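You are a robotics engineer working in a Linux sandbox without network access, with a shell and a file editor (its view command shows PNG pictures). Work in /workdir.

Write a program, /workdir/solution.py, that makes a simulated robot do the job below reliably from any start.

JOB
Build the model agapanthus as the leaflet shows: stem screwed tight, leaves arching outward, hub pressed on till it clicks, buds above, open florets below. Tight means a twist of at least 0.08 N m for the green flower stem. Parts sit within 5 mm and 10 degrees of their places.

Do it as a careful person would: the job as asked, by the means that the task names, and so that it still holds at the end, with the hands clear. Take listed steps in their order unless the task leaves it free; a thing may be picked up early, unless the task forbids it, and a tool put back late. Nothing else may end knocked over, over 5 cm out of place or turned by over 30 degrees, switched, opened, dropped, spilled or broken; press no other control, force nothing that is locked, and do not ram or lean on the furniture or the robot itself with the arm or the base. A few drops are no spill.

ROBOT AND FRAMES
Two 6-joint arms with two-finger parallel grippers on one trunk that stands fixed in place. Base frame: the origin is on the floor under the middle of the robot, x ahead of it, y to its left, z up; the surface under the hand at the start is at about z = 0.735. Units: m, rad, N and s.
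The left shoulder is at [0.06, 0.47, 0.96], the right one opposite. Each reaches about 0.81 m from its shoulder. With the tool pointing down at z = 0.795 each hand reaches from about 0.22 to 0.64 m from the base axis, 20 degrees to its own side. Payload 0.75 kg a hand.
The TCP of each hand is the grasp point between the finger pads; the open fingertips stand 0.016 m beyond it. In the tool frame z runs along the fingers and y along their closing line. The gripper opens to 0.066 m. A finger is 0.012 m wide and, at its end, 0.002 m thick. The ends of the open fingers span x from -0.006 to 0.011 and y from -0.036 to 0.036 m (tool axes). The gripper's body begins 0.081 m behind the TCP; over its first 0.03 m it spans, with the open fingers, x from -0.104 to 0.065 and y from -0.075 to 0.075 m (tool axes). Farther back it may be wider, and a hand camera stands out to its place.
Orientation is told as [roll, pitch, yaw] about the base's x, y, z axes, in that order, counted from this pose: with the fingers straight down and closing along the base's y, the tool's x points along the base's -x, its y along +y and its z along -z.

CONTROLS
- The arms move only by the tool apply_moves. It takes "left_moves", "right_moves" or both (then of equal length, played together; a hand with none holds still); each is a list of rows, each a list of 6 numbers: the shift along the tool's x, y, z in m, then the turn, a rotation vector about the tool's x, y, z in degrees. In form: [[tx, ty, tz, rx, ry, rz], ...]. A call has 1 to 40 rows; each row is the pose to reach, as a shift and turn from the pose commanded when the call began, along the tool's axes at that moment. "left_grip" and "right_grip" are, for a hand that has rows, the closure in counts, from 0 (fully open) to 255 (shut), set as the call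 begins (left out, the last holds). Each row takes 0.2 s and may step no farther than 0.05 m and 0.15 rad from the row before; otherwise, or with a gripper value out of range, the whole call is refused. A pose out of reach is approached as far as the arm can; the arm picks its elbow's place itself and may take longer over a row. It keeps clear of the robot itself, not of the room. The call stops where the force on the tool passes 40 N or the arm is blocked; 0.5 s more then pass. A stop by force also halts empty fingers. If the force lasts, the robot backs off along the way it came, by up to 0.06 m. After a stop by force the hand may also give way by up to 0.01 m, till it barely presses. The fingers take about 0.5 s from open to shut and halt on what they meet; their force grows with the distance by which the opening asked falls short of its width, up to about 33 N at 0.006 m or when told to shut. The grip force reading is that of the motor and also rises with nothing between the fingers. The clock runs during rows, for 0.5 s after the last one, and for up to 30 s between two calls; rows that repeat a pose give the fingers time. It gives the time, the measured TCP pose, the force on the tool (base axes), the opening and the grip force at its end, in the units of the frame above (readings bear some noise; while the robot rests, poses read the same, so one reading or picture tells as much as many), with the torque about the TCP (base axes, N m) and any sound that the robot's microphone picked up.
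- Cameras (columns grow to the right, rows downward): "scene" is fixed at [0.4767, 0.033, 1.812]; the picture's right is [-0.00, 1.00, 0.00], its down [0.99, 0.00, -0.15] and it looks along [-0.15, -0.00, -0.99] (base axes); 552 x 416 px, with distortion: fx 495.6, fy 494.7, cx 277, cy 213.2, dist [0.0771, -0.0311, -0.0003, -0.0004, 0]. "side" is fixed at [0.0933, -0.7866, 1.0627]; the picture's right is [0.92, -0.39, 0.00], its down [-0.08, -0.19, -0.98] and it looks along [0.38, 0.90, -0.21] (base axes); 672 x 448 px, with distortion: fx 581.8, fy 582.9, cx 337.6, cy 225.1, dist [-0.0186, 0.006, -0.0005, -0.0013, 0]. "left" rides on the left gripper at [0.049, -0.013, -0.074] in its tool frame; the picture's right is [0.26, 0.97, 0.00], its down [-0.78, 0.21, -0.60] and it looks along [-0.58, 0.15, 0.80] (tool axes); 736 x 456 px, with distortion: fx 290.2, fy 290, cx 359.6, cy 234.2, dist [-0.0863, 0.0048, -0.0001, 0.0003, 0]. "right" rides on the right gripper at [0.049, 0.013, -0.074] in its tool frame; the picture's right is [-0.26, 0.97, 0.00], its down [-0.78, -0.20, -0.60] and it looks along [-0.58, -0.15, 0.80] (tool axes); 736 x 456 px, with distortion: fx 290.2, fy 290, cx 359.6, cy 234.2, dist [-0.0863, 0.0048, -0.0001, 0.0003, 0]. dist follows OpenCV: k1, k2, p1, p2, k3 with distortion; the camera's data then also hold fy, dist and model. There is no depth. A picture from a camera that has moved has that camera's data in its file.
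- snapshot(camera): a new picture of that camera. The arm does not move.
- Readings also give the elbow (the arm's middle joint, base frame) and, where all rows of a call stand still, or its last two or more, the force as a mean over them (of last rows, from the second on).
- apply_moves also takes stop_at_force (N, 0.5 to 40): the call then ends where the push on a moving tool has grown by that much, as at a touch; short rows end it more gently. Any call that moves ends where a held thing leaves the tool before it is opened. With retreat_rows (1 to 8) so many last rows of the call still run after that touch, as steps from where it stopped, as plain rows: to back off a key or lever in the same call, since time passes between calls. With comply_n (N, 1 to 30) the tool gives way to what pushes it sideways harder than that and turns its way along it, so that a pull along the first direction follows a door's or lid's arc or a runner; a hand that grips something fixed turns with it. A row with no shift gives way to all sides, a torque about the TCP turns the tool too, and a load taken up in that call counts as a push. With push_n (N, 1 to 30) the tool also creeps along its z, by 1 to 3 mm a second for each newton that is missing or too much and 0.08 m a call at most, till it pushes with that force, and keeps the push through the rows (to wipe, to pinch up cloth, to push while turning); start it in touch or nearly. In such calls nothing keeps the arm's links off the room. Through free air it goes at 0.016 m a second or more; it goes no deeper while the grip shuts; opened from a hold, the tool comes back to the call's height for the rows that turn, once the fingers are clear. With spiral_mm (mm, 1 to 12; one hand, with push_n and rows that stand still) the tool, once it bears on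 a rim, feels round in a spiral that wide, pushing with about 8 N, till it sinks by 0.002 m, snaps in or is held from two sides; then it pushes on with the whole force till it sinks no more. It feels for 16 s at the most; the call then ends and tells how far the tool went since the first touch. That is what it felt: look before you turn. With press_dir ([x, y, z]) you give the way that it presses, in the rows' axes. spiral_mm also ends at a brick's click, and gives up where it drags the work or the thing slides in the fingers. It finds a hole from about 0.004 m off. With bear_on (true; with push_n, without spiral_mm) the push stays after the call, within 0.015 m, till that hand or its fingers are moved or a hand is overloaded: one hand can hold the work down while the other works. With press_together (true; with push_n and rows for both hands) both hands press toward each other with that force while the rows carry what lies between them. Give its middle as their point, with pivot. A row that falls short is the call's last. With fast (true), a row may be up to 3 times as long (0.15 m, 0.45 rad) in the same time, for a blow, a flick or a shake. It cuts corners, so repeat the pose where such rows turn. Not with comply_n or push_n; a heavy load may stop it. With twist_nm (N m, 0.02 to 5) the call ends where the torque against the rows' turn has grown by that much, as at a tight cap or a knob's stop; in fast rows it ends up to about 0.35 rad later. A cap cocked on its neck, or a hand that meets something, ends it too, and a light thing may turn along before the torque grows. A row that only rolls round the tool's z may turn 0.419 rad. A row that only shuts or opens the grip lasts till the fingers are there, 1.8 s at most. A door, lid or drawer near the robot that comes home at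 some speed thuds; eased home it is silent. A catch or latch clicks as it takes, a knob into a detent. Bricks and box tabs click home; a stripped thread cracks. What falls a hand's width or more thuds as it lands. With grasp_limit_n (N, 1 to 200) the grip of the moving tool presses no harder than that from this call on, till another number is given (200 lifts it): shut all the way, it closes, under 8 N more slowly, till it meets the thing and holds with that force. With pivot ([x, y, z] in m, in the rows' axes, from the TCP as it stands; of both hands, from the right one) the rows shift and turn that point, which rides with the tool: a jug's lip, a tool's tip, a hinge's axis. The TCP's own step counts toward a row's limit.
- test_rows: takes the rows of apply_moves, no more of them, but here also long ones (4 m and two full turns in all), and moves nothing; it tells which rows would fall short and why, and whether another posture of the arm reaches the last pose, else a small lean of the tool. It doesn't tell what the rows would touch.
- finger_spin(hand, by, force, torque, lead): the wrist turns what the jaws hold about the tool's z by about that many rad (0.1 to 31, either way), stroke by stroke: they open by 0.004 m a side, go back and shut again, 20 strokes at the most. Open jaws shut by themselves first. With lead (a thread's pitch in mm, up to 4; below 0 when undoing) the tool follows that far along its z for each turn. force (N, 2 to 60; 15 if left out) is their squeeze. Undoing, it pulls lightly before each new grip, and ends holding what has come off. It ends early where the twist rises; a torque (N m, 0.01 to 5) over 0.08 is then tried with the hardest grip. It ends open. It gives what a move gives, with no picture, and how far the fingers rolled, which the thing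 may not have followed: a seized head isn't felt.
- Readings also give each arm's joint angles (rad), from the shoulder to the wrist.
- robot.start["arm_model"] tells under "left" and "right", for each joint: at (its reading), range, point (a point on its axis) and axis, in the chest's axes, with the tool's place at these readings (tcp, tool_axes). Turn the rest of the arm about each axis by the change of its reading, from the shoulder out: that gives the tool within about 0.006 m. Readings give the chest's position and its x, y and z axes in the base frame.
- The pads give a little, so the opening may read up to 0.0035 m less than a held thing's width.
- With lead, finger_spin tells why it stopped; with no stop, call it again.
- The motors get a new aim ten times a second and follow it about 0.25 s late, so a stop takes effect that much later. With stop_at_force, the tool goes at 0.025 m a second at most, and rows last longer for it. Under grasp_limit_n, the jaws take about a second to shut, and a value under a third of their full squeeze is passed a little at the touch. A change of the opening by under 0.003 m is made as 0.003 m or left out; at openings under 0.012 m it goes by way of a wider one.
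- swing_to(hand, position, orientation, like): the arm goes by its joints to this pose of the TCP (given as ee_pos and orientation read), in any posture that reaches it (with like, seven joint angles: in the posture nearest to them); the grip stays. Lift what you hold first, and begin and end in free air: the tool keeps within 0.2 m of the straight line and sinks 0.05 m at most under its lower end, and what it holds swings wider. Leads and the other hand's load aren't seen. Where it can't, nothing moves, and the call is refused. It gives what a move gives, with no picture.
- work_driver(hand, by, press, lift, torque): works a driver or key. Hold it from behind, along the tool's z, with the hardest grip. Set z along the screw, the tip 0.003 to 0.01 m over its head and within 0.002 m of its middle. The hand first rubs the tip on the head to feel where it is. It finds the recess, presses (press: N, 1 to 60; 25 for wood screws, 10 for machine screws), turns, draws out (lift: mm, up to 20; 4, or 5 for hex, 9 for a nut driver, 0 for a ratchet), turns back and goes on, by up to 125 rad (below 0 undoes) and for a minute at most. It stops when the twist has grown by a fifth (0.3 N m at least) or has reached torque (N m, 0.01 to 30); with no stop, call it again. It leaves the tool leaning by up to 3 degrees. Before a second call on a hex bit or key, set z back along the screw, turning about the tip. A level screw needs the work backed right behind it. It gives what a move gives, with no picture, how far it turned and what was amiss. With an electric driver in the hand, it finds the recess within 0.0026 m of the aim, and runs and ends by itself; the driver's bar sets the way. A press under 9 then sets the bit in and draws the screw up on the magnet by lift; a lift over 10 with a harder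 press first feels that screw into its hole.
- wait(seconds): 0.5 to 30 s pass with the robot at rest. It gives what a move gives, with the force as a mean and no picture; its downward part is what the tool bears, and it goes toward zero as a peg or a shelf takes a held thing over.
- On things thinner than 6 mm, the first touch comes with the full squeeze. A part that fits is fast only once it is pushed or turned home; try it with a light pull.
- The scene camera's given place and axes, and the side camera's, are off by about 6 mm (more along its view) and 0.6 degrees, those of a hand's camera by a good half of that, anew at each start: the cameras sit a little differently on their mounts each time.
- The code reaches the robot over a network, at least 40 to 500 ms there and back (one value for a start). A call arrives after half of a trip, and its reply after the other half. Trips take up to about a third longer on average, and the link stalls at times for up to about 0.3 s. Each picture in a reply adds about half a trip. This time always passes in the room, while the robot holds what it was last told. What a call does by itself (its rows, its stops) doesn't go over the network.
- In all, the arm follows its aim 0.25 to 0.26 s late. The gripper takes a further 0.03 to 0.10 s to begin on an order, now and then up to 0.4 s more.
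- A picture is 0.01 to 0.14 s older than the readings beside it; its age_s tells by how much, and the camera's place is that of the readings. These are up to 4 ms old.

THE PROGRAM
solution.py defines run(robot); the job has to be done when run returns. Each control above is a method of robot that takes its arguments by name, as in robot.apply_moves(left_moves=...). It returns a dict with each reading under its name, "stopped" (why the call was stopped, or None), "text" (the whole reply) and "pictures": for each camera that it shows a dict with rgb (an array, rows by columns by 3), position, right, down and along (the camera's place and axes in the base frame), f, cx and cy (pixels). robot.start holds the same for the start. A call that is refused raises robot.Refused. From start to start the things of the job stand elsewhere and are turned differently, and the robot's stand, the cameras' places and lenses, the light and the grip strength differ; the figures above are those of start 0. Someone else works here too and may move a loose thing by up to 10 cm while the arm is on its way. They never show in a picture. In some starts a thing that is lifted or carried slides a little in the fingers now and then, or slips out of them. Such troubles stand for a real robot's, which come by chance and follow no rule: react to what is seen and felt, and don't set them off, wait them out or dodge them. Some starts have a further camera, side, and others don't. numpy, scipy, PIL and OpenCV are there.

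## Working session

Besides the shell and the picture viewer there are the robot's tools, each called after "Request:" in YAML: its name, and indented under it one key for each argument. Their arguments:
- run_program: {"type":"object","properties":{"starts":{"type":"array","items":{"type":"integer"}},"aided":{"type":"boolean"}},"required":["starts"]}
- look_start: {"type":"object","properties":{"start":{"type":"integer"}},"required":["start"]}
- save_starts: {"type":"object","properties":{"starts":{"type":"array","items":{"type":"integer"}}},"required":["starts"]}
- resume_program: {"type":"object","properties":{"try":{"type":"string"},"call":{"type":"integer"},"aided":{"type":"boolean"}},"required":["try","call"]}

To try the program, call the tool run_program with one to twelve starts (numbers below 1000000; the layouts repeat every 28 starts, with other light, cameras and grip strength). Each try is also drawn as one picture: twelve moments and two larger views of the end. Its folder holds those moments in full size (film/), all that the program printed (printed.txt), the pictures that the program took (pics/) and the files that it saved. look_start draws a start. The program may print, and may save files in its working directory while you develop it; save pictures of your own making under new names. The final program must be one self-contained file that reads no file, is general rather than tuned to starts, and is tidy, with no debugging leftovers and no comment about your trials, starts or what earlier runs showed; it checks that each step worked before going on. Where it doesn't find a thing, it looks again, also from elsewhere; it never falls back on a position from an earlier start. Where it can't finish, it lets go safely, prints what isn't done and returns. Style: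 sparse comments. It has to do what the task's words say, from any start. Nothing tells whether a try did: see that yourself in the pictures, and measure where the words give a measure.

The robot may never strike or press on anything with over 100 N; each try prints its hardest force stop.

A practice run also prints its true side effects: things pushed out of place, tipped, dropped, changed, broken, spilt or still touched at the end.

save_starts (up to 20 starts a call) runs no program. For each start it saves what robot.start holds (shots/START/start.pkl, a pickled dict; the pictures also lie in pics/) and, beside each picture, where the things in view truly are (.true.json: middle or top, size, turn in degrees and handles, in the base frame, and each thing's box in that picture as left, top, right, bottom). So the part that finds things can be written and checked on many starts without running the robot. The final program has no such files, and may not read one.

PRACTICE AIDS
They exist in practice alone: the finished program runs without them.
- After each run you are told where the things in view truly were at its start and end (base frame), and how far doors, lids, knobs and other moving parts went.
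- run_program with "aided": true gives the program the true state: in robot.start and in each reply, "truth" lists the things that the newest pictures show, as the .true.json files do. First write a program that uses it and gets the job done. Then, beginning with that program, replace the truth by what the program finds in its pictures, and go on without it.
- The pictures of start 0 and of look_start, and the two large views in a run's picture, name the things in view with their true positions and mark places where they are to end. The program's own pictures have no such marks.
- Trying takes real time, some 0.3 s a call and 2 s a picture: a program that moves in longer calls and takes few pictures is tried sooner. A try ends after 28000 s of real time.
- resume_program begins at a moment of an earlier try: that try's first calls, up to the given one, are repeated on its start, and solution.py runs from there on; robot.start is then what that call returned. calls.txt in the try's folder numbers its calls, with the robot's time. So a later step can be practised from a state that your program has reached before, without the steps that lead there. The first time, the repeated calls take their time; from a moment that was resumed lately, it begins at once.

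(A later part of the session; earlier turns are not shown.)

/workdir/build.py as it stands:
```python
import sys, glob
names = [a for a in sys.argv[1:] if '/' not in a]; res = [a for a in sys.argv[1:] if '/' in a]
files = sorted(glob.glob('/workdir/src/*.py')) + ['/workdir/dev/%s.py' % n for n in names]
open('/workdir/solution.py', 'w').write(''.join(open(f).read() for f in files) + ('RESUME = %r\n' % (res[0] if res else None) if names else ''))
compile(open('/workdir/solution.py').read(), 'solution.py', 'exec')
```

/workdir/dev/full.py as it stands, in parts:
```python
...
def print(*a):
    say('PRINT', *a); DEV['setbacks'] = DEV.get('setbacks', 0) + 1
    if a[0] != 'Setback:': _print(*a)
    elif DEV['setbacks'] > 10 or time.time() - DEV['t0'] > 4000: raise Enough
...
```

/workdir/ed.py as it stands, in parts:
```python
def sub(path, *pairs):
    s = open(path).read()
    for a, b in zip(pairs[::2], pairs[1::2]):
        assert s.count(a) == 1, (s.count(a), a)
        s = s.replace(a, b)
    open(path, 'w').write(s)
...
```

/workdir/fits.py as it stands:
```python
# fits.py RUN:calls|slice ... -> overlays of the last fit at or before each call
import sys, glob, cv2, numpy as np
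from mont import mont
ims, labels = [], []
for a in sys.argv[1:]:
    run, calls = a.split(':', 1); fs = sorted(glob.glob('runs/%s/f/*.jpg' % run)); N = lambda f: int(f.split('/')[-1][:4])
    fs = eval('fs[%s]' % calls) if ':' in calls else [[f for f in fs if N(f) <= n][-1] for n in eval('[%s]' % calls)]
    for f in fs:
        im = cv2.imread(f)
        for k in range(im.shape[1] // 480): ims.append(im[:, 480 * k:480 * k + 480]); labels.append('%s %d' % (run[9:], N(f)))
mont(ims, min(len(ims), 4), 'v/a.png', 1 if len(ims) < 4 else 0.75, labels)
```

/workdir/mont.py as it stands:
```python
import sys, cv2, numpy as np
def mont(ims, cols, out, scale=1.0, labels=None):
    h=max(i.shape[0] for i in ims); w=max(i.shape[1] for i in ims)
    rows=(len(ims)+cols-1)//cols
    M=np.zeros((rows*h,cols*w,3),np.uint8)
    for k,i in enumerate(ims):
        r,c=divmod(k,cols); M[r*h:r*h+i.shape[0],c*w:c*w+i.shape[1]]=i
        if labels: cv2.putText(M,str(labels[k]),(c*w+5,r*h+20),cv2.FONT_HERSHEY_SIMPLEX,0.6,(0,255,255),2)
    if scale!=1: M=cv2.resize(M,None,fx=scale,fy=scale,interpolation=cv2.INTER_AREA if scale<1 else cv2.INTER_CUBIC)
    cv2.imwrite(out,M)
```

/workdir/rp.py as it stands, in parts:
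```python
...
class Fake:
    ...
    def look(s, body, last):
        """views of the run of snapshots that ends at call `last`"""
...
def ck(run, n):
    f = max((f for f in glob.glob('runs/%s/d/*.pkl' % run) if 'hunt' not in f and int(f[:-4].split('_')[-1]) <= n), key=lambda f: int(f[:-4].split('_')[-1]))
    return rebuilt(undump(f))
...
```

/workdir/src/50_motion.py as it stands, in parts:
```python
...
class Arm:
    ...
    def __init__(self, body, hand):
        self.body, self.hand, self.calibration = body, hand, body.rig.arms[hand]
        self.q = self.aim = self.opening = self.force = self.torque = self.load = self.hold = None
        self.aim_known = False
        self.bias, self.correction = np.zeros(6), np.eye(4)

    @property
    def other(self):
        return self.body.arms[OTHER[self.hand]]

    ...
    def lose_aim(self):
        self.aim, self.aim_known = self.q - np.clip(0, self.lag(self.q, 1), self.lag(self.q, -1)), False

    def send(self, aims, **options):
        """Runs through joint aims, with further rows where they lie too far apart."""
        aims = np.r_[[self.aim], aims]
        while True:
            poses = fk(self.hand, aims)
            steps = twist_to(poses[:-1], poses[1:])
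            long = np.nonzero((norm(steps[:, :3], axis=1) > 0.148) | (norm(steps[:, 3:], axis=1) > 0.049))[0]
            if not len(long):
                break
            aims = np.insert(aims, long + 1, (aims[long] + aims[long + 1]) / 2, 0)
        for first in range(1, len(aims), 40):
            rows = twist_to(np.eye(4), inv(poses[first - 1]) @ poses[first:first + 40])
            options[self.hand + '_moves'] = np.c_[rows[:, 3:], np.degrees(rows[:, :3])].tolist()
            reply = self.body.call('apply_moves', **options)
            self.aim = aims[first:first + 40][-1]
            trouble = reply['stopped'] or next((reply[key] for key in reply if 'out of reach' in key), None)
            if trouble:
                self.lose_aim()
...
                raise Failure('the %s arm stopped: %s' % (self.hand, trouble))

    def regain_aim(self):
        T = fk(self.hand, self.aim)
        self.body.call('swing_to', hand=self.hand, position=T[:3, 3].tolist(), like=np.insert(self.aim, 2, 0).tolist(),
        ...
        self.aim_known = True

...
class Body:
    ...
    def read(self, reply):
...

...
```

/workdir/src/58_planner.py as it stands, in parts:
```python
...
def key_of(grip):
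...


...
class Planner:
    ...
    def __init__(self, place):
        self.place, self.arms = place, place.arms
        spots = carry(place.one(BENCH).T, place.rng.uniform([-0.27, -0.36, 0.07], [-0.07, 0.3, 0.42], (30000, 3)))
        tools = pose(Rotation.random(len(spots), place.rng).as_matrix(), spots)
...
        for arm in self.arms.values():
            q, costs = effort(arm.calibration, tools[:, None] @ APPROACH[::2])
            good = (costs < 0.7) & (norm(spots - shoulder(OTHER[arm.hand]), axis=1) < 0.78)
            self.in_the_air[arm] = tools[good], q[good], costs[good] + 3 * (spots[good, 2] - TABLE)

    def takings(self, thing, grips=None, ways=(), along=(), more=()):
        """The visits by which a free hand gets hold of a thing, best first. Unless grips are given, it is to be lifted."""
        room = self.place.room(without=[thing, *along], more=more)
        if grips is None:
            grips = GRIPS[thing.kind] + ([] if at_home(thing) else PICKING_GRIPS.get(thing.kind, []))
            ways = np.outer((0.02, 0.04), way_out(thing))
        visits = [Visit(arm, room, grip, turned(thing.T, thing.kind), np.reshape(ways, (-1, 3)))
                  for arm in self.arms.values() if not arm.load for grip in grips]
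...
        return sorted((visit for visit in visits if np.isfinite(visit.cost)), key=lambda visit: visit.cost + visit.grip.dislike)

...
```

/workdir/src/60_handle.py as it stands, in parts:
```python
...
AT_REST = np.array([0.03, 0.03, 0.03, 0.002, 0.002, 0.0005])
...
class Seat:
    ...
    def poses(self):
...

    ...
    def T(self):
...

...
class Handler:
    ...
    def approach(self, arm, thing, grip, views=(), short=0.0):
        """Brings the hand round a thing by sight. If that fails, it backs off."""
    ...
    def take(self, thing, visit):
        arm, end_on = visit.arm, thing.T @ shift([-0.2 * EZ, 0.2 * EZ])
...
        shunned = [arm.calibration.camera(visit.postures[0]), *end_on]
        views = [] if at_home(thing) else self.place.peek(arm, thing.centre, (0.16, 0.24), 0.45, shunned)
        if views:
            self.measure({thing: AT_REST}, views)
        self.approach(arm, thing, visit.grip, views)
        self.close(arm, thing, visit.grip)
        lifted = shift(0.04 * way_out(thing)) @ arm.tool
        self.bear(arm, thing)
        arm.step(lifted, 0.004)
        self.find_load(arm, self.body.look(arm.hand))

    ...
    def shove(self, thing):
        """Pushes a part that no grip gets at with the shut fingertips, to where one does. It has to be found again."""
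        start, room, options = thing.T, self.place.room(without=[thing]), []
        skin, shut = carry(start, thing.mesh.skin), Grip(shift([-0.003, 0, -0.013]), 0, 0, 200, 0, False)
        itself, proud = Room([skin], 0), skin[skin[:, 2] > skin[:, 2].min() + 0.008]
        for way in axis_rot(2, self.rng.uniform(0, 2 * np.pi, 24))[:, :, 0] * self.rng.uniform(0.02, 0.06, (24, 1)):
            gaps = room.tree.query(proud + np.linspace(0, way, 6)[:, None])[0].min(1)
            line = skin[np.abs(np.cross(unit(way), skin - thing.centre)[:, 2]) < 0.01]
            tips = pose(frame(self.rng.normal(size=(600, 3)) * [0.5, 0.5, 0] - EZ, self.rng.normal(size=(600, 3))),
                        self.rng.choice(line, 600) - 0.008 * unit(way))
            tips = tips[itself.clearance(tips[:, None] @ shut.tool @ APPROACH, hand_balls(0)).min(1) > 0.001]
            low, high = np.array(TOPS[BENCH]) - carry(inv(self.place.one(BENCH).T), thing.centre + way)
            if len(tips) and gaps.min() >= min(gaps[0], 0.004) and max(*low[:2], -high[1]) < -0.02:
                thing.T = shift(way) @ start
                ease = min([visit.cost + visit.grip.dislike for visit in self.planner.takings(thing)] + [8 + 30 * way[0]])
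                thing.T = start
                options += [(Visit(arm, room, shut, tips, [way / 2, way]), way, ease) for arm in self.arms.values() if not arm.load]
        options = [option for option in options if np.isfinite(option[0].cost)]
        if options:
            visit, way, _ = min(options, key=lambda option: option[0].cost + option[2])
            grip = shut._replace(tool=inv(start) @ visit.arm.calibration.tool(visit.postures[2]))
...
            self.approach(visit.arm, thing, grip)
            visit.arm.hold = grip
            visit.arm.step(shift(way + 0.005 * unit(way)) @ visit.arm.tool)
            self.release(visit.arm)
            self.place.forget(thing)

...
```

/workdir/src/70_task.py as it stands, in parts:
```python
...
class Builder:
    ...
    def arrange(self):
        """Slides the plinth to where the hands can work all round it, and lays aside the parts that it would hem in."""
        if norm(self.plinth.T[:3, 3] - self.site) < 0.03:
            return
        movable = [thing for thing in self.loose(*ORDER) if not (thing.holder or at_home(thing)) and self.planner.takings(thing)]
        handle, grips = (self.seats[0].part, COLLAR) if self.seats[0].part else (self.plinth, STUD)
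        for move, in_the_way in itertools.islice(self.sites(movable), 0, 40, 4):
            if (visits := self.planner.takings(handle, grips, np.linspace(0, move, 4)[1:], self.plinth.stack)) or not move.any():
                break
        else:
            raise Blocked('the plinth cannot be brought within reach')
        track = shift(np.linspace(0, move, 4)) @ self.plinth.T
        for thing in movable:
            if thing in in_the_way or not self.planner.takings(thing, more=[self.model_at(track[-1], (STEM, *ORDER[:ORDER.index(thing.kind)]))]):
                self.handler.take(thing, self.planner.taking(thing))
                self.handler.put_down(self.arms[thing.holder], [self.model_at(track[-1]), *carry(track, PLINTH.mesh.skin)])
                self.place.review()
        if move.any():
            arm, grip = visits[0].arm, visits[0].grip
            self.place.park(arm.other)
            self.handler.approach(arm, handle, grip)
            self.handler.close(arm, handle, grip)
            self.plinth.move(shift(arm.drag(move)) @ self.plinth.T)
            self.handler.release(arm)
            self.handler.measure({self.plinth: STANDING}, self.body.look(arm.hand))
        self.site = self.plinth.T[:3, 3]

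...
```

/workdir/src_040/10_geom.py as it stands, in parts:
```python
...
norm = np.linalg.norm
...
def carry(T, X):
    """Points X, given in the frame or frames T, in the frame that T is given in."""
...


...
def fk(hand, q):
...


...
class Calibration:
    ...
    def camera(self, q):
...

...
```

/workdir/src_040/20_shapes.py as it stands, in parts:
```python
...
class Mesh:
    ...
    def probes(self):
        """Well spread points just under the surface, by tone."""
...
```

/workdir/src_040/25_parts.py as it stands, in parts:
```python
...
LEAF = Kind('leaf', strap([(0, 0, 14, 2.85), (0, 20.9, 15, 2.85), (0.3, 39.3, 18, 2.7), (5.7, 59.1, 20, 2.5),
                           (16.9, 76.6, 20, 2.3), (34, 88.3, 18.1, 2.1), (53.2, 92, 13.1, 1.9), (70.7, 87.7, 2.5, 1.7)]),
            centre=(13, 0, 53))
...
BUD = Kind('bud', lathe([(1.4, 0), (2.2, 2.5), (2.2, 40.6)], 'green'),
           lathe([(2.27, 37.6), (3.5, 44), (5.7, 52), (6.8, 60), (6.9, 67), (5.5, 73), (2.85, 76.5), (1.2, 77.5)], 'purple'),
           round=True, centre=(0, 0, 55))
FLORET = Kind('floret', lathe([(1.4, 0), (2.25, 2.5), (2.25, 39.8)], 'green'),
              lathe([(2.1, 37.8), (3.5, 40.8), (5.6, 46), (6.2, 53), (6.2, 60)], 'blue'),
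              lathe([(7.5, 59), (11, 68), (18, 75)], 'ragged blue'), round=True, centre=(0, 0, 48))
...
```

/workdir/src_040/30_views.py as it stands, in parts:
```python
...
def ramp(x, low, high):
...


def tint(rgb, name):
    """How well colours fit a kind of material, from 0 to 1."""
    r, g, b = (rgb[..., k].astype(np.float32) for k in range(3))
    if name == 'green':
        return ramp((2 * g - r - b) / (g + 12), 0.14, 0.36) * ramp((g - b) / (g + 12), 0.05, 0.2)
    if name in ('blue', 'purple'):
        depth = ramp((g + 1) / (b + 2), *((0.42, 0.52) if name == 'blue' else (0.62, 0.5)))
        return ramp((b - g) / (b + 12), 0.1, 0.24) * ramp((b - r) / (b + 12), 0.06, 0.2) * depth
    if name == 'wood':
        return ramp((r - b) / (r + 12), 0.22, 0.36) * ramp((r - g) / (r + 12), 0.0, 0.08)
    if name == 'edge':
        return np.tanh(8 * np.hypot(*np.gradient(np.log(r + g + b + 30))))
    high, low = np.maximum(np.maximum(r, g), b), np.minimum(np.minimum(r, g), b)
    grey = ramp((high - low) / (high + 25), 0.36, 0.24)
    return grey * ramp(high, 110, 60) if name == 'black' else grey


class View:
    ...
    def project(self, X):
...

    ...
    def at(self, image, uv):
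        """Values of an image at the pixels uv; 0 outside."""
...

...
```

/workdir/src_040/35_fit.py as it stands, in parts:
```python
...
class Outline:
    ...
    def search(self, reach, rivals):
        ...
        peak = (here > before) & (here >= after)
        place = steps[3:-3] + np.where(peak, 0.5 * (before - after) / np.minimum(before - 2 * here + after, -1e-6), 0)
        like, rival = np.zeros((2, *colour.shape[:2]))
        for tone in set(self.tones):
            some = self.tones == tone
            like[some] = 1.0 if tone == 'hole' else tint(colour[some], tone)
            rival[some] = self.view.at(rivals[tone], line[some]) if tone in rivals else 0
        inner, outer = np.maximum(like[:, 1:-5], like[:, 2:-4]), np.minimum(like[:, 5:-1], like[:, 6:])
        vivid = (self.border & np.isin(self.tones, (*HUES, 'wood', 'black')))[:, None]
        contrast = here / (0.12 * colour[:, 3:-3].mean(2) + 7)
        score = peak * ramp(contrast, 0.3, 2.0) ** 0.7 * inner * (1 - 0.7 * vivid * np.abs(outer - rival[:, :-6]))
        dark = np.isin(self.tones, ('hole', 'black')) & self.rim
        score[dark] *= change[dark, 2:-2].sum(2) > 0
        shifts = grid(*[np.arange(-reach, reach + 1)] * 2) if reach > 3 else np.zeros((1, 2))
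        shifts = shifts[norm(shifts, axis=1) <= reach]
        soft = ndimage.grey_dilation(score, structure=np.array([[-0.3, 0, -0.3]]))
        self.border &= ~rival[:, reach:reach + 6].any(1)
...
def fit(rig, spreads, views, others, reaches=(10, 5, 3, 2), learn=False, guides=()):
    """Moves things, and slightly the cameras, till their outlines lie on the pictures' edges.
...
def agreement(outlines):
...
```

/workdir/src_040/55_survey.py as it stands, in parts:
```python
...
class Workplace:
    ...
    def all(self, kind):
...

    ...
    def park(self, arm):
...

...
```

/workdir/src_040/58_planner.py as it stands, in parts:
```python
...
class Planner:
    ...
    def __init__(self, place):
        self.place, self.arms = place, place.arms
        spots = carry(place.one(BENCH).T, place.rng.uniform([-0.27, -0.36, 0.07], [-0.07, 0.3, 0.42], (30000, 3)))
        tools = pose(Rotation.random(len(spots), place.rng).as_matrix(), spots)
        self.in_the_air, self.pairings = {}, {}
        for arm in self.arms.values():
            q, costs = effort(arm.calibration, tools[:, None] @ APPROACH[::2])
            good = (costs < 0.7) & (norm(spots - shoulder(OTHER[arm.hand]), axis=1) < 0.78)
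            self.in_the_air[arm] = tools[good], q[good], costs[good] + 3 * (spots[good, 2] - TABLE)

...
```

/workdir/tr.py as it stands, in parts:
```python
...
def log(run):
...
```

```bash
cd /workdir && cat > e_.py <<'E'
from ed import *
sub('src/50_motion.py', """            if trouble:
                self.lose_aim()
""", """            if trouble:
                self.lose_aim()
                self.other.lose_aim()
""", """        self.bias, self.correction = np.zeros(6), np.eye(4)

    def drive""", """        self.bias, self.correction = np.zeros(6), np.eye(4)
        if norm((fk(self.hand, self.q) - poses[-1])[:3, 3]) > 0.007:
            self.regain_aim()

    def drive""")
sub('src/70_task.py', """            self.handler.approach(arm, handle, grip)
""", """            self.place.park(arm.other)
            self.handler.approach(arm, handle, grip)
""")
sub('src/60_handle.py', """            self.approach(visit.arm, thing, grip)
            visit.arm.hold = grip
""", """            self.place.park(visit.arm.other)
            self.approach(visit.arm, thing, grip)
            visit.arm.hold = grip
""", """        shunned = [arm.calibration.camera(visit.postures[0]), *end_on]
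""", """        self.planner.tried[thing, arm, key_of(visit.pattern)] += 1
        shunned = [arm.calibration.camera(visit.postures[0]), *end_on]
""")
sub('src/58_planner.py', "self.in_the_air, self.pairings = {}, {}", "self.in_the_air, self.pairings, self.tried = {}, {}, Counter()",
"""                  for arm in self.arms.values() if not arm.load for grip in grips]
""", """                  for arm in self.arms.values() if not arm.load for grip in grips]
        for visit in visits:
            visit.cost += self.tried[thing, visit.arm, key_of(visit.pattern)]
""")
E
python e_.py; grep -n "def rebuilt" -A22 dev/*.py off.py | cut -c1-200; cat off.py | head -20; cat t31.py; grep -n "def path" -A30 src/40_plan.py | head -70
```

```text
dev/log.py:23:def rebuilt(old):
dev/log.py-24-    if hasattr(old.seats[0], 'play'): old.planner.__init__(old.place); return old
dev/log.py-25-    b = Builder(old.place); b.site = old.site
dev/log.py-26-    for t in b.place.things: t.riders = ()
dev/log.py-27-    for s, o in zip(b.seats, old.seats):
dev/log.py-28-        if o.part: s.fill(o.part)
dev/log.py-29-        if o in old.fastened: b.fastened.add(s)
dev/log.py-30-        if o in old.fastened and s.kind is STEM: s.part.T = s.T
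dev/log.py-31-    return b
dev/log.py-32-def _wset(s, d): vars(s).update({'lost': [], 'to_wall': .115, **d})
dev/log.py-33-Workplace.__setstate__ = _wset
dev/log.py-34-def _vget(s): return {k: v for k, v in vars(s).items() if k not in ('rgb', 'maps', 'free', 'robot', 'image')}
dev/log.py-35-def _vset(s, d):
dev/log.py-36-    import glob
dev/log.py-37-    vars(s).update(d); s.maps = {}
dev/log.py-38-    s.file = sorted(glob.glob('%s/pics/*_%s.png' % (s.run, s.name)), key=lambda f: int(f.split('/')[-1].split('_')[0]))[s.number]
dev/log.py-39-    s.rgb = cv2.imread(s.file)[..., ::-1].copy()
dev/log.py-40-View.__getstate__, View.__setstate__ = _vget, _vset
dev/log.py-41-_vinit = View.__init__
dev/log.py-42-def _vi(s, picture, name, *a): _vinit(s, picture, name, *a); s.number, s.run = picture.get('number', 0), DEV['run']
dev/log.py-43-View.__init__ = _vi
dev/log.py-44-class Spy:
dev/log.py-45-    def __init__(s, robot):
import glob, pickle, os, time
for f in sorted(glob.glob('src/*.py')): exec(compile(open(f).read(), f, 'exec'))
from ld import load, pics, rgb as _rgb
from mont import mont
np.set_printoptions(precision=4, suppress=True, linewidth=200)
NOM = {'left': pose(rot([-0.54388, -0.41898, 1.26332]), [0.049, -0.013, -0.074]), 'right': pose(rot([-0.44805, -0.58337, 1.75938]), [0.049, 0.013, -0.074])}
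def mkviews(run):
    L = load(run); rig = Rig(NOM); V = []; fixed = {}; cache = {}
    for p in pics(L):
        r = p['reading']; st = {}
        for h in HANDS:
            if (id(r), h) not in cache: cache[id(r), h] = Station((0.001, 0.0003), calibration=rig.arms[h], q=read_joints(r, h))
            st[h] = cache[id(r), h]
        if p['name'] not in HANDS: st[p['name']] = fixed.setdefault(p['name'], Station((0.012, 0.008), given_pose(p)))
        v = View(dict(p, rgb=_rgb(p)), p['name'], st, {h: r[h + '_opening'] for h in HANDS}); v.tag = p['tag']; v.file = p['file']; v.truth = p['truth']
        V.append(v)
    return L, rig, V
def ortho(v, T, xr, yr, res=0.0005):
    g = grid(np.arange(*yr, res), np.arange(*xr, res)); X = carry(T, np.c_[g[:, 1], g[:, 0], 0 * g[:, 0]])
    uv = v.project(X).reshape(len(np.arange(*yr, res)), -1, 2).astype(np.float32)
# replay of the first two sights of each insertion: logged agreement -> new
from rp import *
import re
run = sys.argv[1]; kinds = sys.argv[2].split(','); F = Fake(run); T = [(int(l[1:].split()[0]), l.split('] ', 1)[1].strip()) for l in open('runs/%s/trace.txt' % run) if l[0] == '[']
IMS = []
nums = lambda s: np.array(re.findall(r'-?\d+\.?\d*', s), float)
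for i, (n, l) in enumerate(T):
    if l.startswith('POINT') and 'recover' not in l: name, take = l.split()[1], None
    if l.startswith('TAKE'): take, gi = nums(l)[:3] / 1000, int(l.split()[-2])
    if l.startswith('PASS'): gi = int(l.split()[2])
    if l.startswith('INSERT') and take is not None and l.split()[1] in kinds:
        b = state('%s/d/%s' % (run, name)); h = b.handler; arm = b.arms[l.split()[2]]; seat = b.seats[int(nums(name)[0])]
        t = min(b.place.all(seat.kind), key=lambda t: norm(t.T[:3, 3] - take)); arm.hold = (GRIPS[t.kind] + PICKING_GRIPS.get(t.kind, []))[gi]
        S = [k for k in range(i, min(i + 60, len(T))) if T[k][1].startswith('sight')][:2]
        if not S: continue
        t0 = time.time(); out = []
        try:
            V = F.look(b.body, n); h.bear(arm, t); h.find_load(arm, V)
            for k in S:
                V = F.look(b.body, T[k][0])
                if k == S[0]: h.fit({seat.base: UPRIGHT}, V, (10, 5, 3)); h.find_load(arm, V)
                o = h.fit({t: IN_HAND, seat.base: UPRIGHT}, V, (10, 5, 3, 2)); old = nums(T[k - 1][1])
                out.append('%.2f,%.2f>%.2f,%.2f d%.1f' % (*old[:2], *[agreement(x) for x in o.values()], norm(old[2:5] - t.T[:3, 3] * 1e3)))
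            if 'scale' in sys.argv and arm.hold.force != GENTLY:
                out = ['open %.1f' % (arm.opening * 1e3), 'w', arm.hold.width]
                for sc in (1, 0.9, 0.85, 0.8, 0.75, 0.7, 0.6):
                    t.mesh = squeezed(t.kind.mesh, arm.hold, sc); out.append('%.2f' % agreement(h.fit({t: IN_HAND}, V, (20, 10, 5, 3, 2))[t]))
            if str(n) in sys.argv: IMS += [overlay(v, [x for x in o[t] if x.view is v]) for v in V]; mont(IMS, 4, 'v/a.png', 0.8)
        except Lost: out.append('LOST')
        print(run[9:], n, t.kind.name, gi, *out, 'swing %.0f' % np.degrees(angle(t.T[:3, 2], arm.hold.tool[2, :3])), '%.1fs' % (time.time() - t0))
110:    def path(self, rng):
111-        corners, legs = self.corners(rng), [self.ends[:1]]
112-        while len(corners) > 1:
113-            far = next((k for k in range(len(corners) - 1, 1, -1) if self.advance(corners[0], corners[k]) is corners[k]), 1)
114-            legs.append(self.leg(corners[0], corners[far]))
115-            corners = corners[far:]
116-        return np.concatenate(legs)
117-
118-    def low_path(self, rng):
119-        """A path that is fit for carrying: short, low, and over the table."""
120-        def toll(q):
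121-            spots = self.calibration.tool(q)[:, :3, 3]
122-            risks = spots[:, 2] - TABLE + 3 * np.maximum(self.tools[:, 0, 3].min() - spots[:, 0], 0)
123-            return (norm(np.diff(spots, axis=0), axis=1) + 0.3 * distance(q[1:], q[:-1])) @ (risks[1:] + risks[:-1])
124-
125-        paths = [self.path(rng)]
126-        with suppress(Blocked):
127-            paths.extend(self.path(rng) for _ in range(2))
128-        path = min(paths, key=lambda q: toll(q) + 0.01 * (self.gaps(q) < 0.016).sum())
129-        self.margin = 0.9 * HORIZON
130-        for _ in range(100):
131-            i, j = np.sort(rng.integers(-5, len(path) + 5, 2).clip(0, len(path) - 1))
132-            a, b, share = path[i], path[j], rng.random() ** 2
133-            via = share * path[(i + j) // 2] + (1 - share) * (a + b) / 2 + 0.03 * distance(a, b) * rng.normal(size=6) / LEVERS
134-            via = np.clip(via, *ROAMING)
135-            stretch = np.r_[[a], self.leg(a, via), self.leg(via, b)]
136-            if toll(stretch) < toll(path[i:j + 1]) - 0.002 and self.advance(a, via) is via and self.advance(via, b) is b:
137-                path = np.r_[path[:i], stretch, path[j + 1:]]
138-        return path
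139-
140-
```

```bash
cd /workdir && cat > t64.py <<'E'
# replay the measurements of each take from home: logged agreement -> now; and the colour of the part
from rp import *
exec(compile(open('dev/log.py').read(), 'log', 'exec')) if 'state' not in globals() else None
import re
kinds = sys.argv[1].split(',')
nums = lambda s: np.array(re.findall(r'-?\d+\.?\d*', s), float)
for r in sys.argv[2:]:
    run = r.split('/')[-1]; F = Fake(run); T = [(int(l[1:].split()[0]), l.split('] ', 1)[1].strip()) for l in open('runs/%s/trace.txt' % run) if l[0] == '[']
    out, cols = [], []
    for i, (n, l) in enumerate(T):
        if l.startswith('TAKE') and l.split()[1] in kinds and len(out) < 6:
            b = ck(run, n); kind = {'bud': BUD, 'floret': FLORET, 'leaf': LEAF}[l.split()[1]]
            t = min(b.place.all(kind), key=lambda t: norm(t.T[:3, 3] - nums(l)[:3] / 1000)); V = []; last = None
            for m, s in T[i + 1:]:
                if s.startswith(('grip', 'PRINT')): break
                if s.startswith('measure') and m != last:
                    last = m; V += F.look(b.body, m)[-1:]; a = agreement(b.handler.fit({t: AT_REST}, V, (10, 5, 3, 2))[t]); old = nums(s)[0]
            if V:
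                out.append('%.2f>%.2f' % (old, a)); v = V[-1]; uv = v.project(carry(t.T, t.mesh.probes[kind.hue]))
                cols.append([np.median(v.at(v.rgb[..., k], uv)) for k in range(3)])
    c = np.median(cols, 0)
    print(run, *out, c, 'b-r %.2f b-g %.2f g/b %.2f' % ((c[2] - c[0]) / (c[2] + 12), (c[2] - c[1]) / (c[2] + 12), (c[1] + 1) / (c[2] + 2)))
E
cat > e_.py <<'E'
from ed import *
sub('src/35_fit.py', """        vivid = (self.border""", """        # Blur carries a bright background's colour some pixels deep into a dark part.
        settled = ramp(here / (1 + norm(colour[:, 1:-5] - colour[:, :-6], axis=2)), 3, 6)
        inner = np.maximum(inner, 0.7 * settled * ndimage.maximum_filter1d(like, 2)[:, :-6])
        vivid = (self.border""")
E
python e_.py; OMP_NUM_THREADS=1 timeout 500 python t64.py bud runs/040_start46 runs/039_* runs/035_start21 runs/040_start4[03458] runs/040_start3*
```

```text
040_start46 0.67>0.89 0.66>0.73 0.50>0.86 0.47>0.90 0.43>0.80 0.40>0.82 [36.5 24.  43.5] b-r 0.13 b-g 0.35 g/b 0.55
039_start28 0.84>0.93 0.81>0.93 0.82>0.91 0.90>0.91 0.89>0.90 0.82>0.87 [49.5 34.5 66.5] b-r 0.22 b-g 0.41 g/b 0.52
039_start29 0.84>0.90 0.87>0.91 0.79>0.85 0.73>0.74 0.88>0.92 0.75>0.93 [55.  35.5 69.5] b-r 0.18 b-g 0.42 g/b 0.51
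039_start31 0.90>0.93 0.83>0.86 0.93>0.93 0.83>0.85 0.93>0.93 0.93>0.92 [31.5 22.5 48. ] b-r 0.28 b-g 0.42 g/b 0.47
039_start32 0.69>0.91 0.87>0.90 0.79>0.93 0.80>0.79 0.80>0.89 0.72>0.94 [30.  19.5 41.5] b-r 0.21 b-g 0.41 g/b 0.47
039_start33 0.67>0.86 0.65>0.66 0.55>0.93 0.80>0.88 0.84>0.91 0.81>0.92 [35.5 24.  47.5] b-r 0.20 b-g 0.39 g/b 0.51
039_start41 0.80>0.93 0.93>0.93 0.81>0.91 0.91>0.92 0.90>0.92 0.86>0.92 [37.5 27.  53. ] b-r 0.24 b-g 0.40 g/b 0.51
039_start42 0.91>0.91 0.86>0.93 0.91>0.90 0.92>0.93 0.90>0.92 0.90>0.91 [35.  26.  53.5] b-r 0.28 b-g 0.42 g/b 0.49
039_start55 0.77>0.89 0.93>0.93 0.90>0.90 0.93>0.93 0.87>0.92 0.88>0.93 [41.5 30.5 65. ] b-r 0.31 b-g 0.45 g/b 0.47
035_start21 0.75>0.81 0.54>0.67 0.82>0.88 0.60>0.94 0.57>0.68 0.48>0.54 [38.  25.5 46.5] b-r 0.15 b-g 0.36 g/b 0.55
040_start40 0.94>0.94 0.63>0.89 0.86>0.92 0.87>0.92 0.79>0.90 0.86>0.91 [35.5 27.  53. ] b-r 0.27 b-g 0.40 g/b 0.51
040_start43 0.93>0.94 0.94>0.94 0.91>0.92 0.87>0.90 0.92>0.94 0.90>0.92 [33.5 26.  53.5] b-r 0.31 b-g 0.42 g/b 0.49
040_start44 0.79>0.80 0.90>0.91 0.91>0.93 0.85>0.87 0.92>0.92 0.90>0.93 [35.5 24.5 50. ] b-r 0.23 b-g 0.41 g/b 0.49
040_start45 0.82>0.93 0.87>0.93 0.90>0.89 0.91>0.92 0.88>0.92 0.88>0.92 [34.5 25.5 50. ] b-r 0.25 b-g 0.40 g/b 0.51
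040_start48 0.64>0.82 0.87>0.91 0.89>0.94 0.90>0.93 0.60>0.85 0.76>0.94 [41.  27.5 52.5] b-r 0.18 b-g 0.39 g/b 0.52
040_start34 0.85>0.90 0.88>0.89 0.93>0.94 0.86>0.90 0.89>0.92 0.88>0.92 [41.5 29.5 66.5] b-r 0.32 b-g 0.47 g/b 0.45
040_start35 0.80>0.94 0.88>0.88 0.92>0.93 0.80>0.81 0.86>0.92 0.91>0.91 [43.5 28.5 65.5] b-r 0.28 b-g 0.48 g/b 0.44
040_start36 0.90>0.93 0.77>0.86 0.90>0.91 0.93>0.93 0.84>0.85 0.94>0.94 [60.5 41.  85.5] b-r 0.26 b-g 0.46 g/b 0.48
040_start37 0.75>0.89 0.88>0.89 0.80>0.92 0.91>0.92 0.85>0.90 0.88>0.90 [36.5 24.  49.5] b-r 0.21 b-g 0.41 g/b 0.49
```

```bash
cd /workdir && cat > e_.py <<'E'
from ed import *
sub('src/30_views.py', """        depth = ramp((g + 1) / (b + 2), *((0.42, 0.52) if name == 'blue' else (0.62, 0.5)))
        return ramp((b - g) / (b + 12), 0.1, 0.24) * ramp((b - r) / (b + 12), 0.06, 0.2) * depth
""", """        coolness, paleness = ((0.06, 0.2), (0.42, 0.52)) if name == 'blue' else ((0.0, 0.14), (0.62, 0.5))
        return ramp((b - g) / (b + 12), 0.1, 0.24) * ramp((b - r) / (b + 12), *coolness) * ramp((g + 1) / (b + 2), *paleness)
""")
E
python e_.py; OMP_NUM_THREADS=1 timeout 200 python t64.py bud runs/040_start46 runs/039_start33 runs/035_start21; OMP_NUM_THREADS=1 timeout 200 python t64.py floret runs/039_start33 runs/035_start21 runs/040_start48;  cat sv.sh; cat sv.py
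```

```text
040_start46 0.67>0.89 0.66>0.80 0.50>0.88 0.47>0.91 0.43>0.82 0.40>0.83 [36.5 24.  43.5] b-r 0.13 b-g 0.35 g/b 0.55
039_start33 0.67>0.88 0.65>0.63 0.55>0.93 0.80>0.89 0.84>0.91 0.81>0.92 [35.5 24.  47.5] b-r 0.20 b-g 0.39 g/b 0.51
035_start21 0.75>0.78 0.54>0.70 0.82>0.88 0.60>0.94 0.57>0.74 0.48>0.60 [38.5 26.  46.5] b-r 0.14 b-g 0.35 g/b 0.56
039_start33 0.94>0.94 0.82>0.82 0.90>0.89 0.90>0.90 0.75>0.75 [44. 48. 69.] b-r 0.31 b-g 0.26 g/b 0.69
035_start21 0.92>0.93 0.93>0.93 0.88>0.89 0.93>0.93 0.92>0.92 [64.  63.5 80. ] b-r 0.17 b-g 0.18 g/b 0.79
040_start48 0.87>0.88 0.85>0.84 0.93>0.93 0.96>0.96 0.94>0.93 0.83>0.83 [57.   57.75 79.  ] b-r 0.24 b-g 0.23 g/b 0.73
export OMP_NUM_THREADS=1 OPENBLAS_NUM_THREADS=1
ls -d runs/*/d/views_*.pkl | cut -d/ -f2 | xargs -P2 -I{} sh -c "python ${1:-sv.py} {} 2>&1 | tail -${2:-2} | cut -c1-700"
from off import *
import sys
def report(h, w):
    names = {'floret': FLORET, 'bud': BUD, 'plinth': PLINTH, 'leaf': LEAF}; D = []
    for t in h.truth:
        kind = names[t['name'].split()[-1]]; c = np.array(t['centre'])
        d = [carry(x.T, kind.mesh.middle) - c for x in w.all(kind)]
        D.append((kind.name, c, min(d, key=norm) if d else np.full(3, 9)))
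    m = np.median([d[2] for d in D], 0)
    return [(n, c, ((d - m) * 1e3).round()) for n, c, d in D if norm(d - m) > 0.005]
if __name__ == '__main__':
  for run in sys.argv[1:]:
    h = undump(glob.glob('runs/%s/d/views_*.pkl' % run)[0]); w = h.place; t = time.time()
    w.calibrate = lambda: h.views; w.body.look = lambda *a: []; w.hunt = w.search; w.park = lambda *a: 0
    w.survey(); print(run, 'cpu %.0f' % (time.time() - t), 'missing', [(k.name, len(w.all(k))) for k in w.missing()], *report(h, w))
```

```bash
cd /workdir && (timeout 550 sh sv.sh sv.py 1 > v/sv.txt 2>&1 &) ; grep "measure \[0.[45].*\] bud" runs/035_start21/trace.txt | grep -v " in " | cut -c1-100; N=$(grep "measure \[0.48\] bud" runs/035_start21/trace.txt | grep -v " in " | head -1 | cut -d' ' -f1 | tr -d '['); echo $N; python fits.py 035_start21:$N
```

```text
[554 t838 w1175 c73] measure [0.54] bud [380.1 344.7 739.8] z[-0.01 -0.01  1.  ] yaw -0
[554 t838 w1175 c73] measure [0.55] bud [380.1 344.7 739.8] z[-0.01 -0.01  1.  ] yaw -0
[698 t1018 w1511 c90] measure [0.57] bud [450.8 347.4 739.2] z[-0.    0.01  1.  ] yaw -0
[724 t1083 w1597 c95] measure [0.56] bud [380.2 215.9 738.8] z[ 0.   -0.01  1.  ] yaw -0
[726 t1085 w1600 c95] measure [0.48] bud [380.  215.3 739.3] z[-0.   -0.01  1.  ] yaw -0
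[726 t1085 w1600 c95] measure [0.47] bud [379.9 215.3 739.3] z[-0.   -0.01  1.  ] yaw -0
726
```

View /workdir/v/a.png

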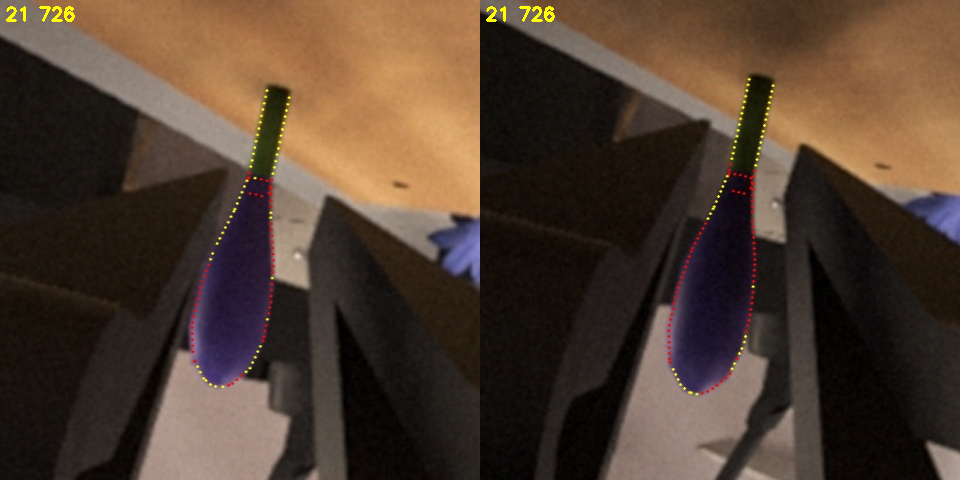

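```bash
cd /workdir && sleep 120; cut -c1-160 v/sv.txt; pgrep -f sv.py | wc -l
```

```text
028_start1 cpu 8 missing []
028_start0 cpu 9 missing []
028_start2 cpu 10 missing [('floret', 4)] ('floret', array([0.326, 0.615, 0.745]), array([  99., -316.,   -1.]))
028_start3 cpu 13 missing []
028_start4 cpu 8 missing []
028_start5 cpu 9 missing []
0
```

```bash
cd /workdir && OMP_NUM_THREADS=1 timeout 500 python mock.py 028_start5 2>&1 | tail -4 | cut -c1-300; python build.py log full; wc -l solution.py
```

```text
028_start5 cpu 63 t 1080 calls 476 pics 366 [ 0.37 -0.06] slide[-0.08 -0.01] R0:0.0 st:0.0 | R20:0.1 le:0.6 | R14:0.5 le:0.2 | R14:0.4 le:0.2 | R8:0.2 le:0.2 | R0:0.4 hu:0.1 | L7:0.3 bu:0.1 | L7:0.3 bu:0.1 | L8:0.4 bu:1.0 | L5:0.0 bu:0.0 | L8:0.4 bu:0.2 | L6:0.2 bu:0.1 | L5:0.2 fl:0.7 | L20:0.1 fl:0
2727 solution.py
```

```bash
cd /workdir && cp -r src src_041
```

```text
(no output)
```

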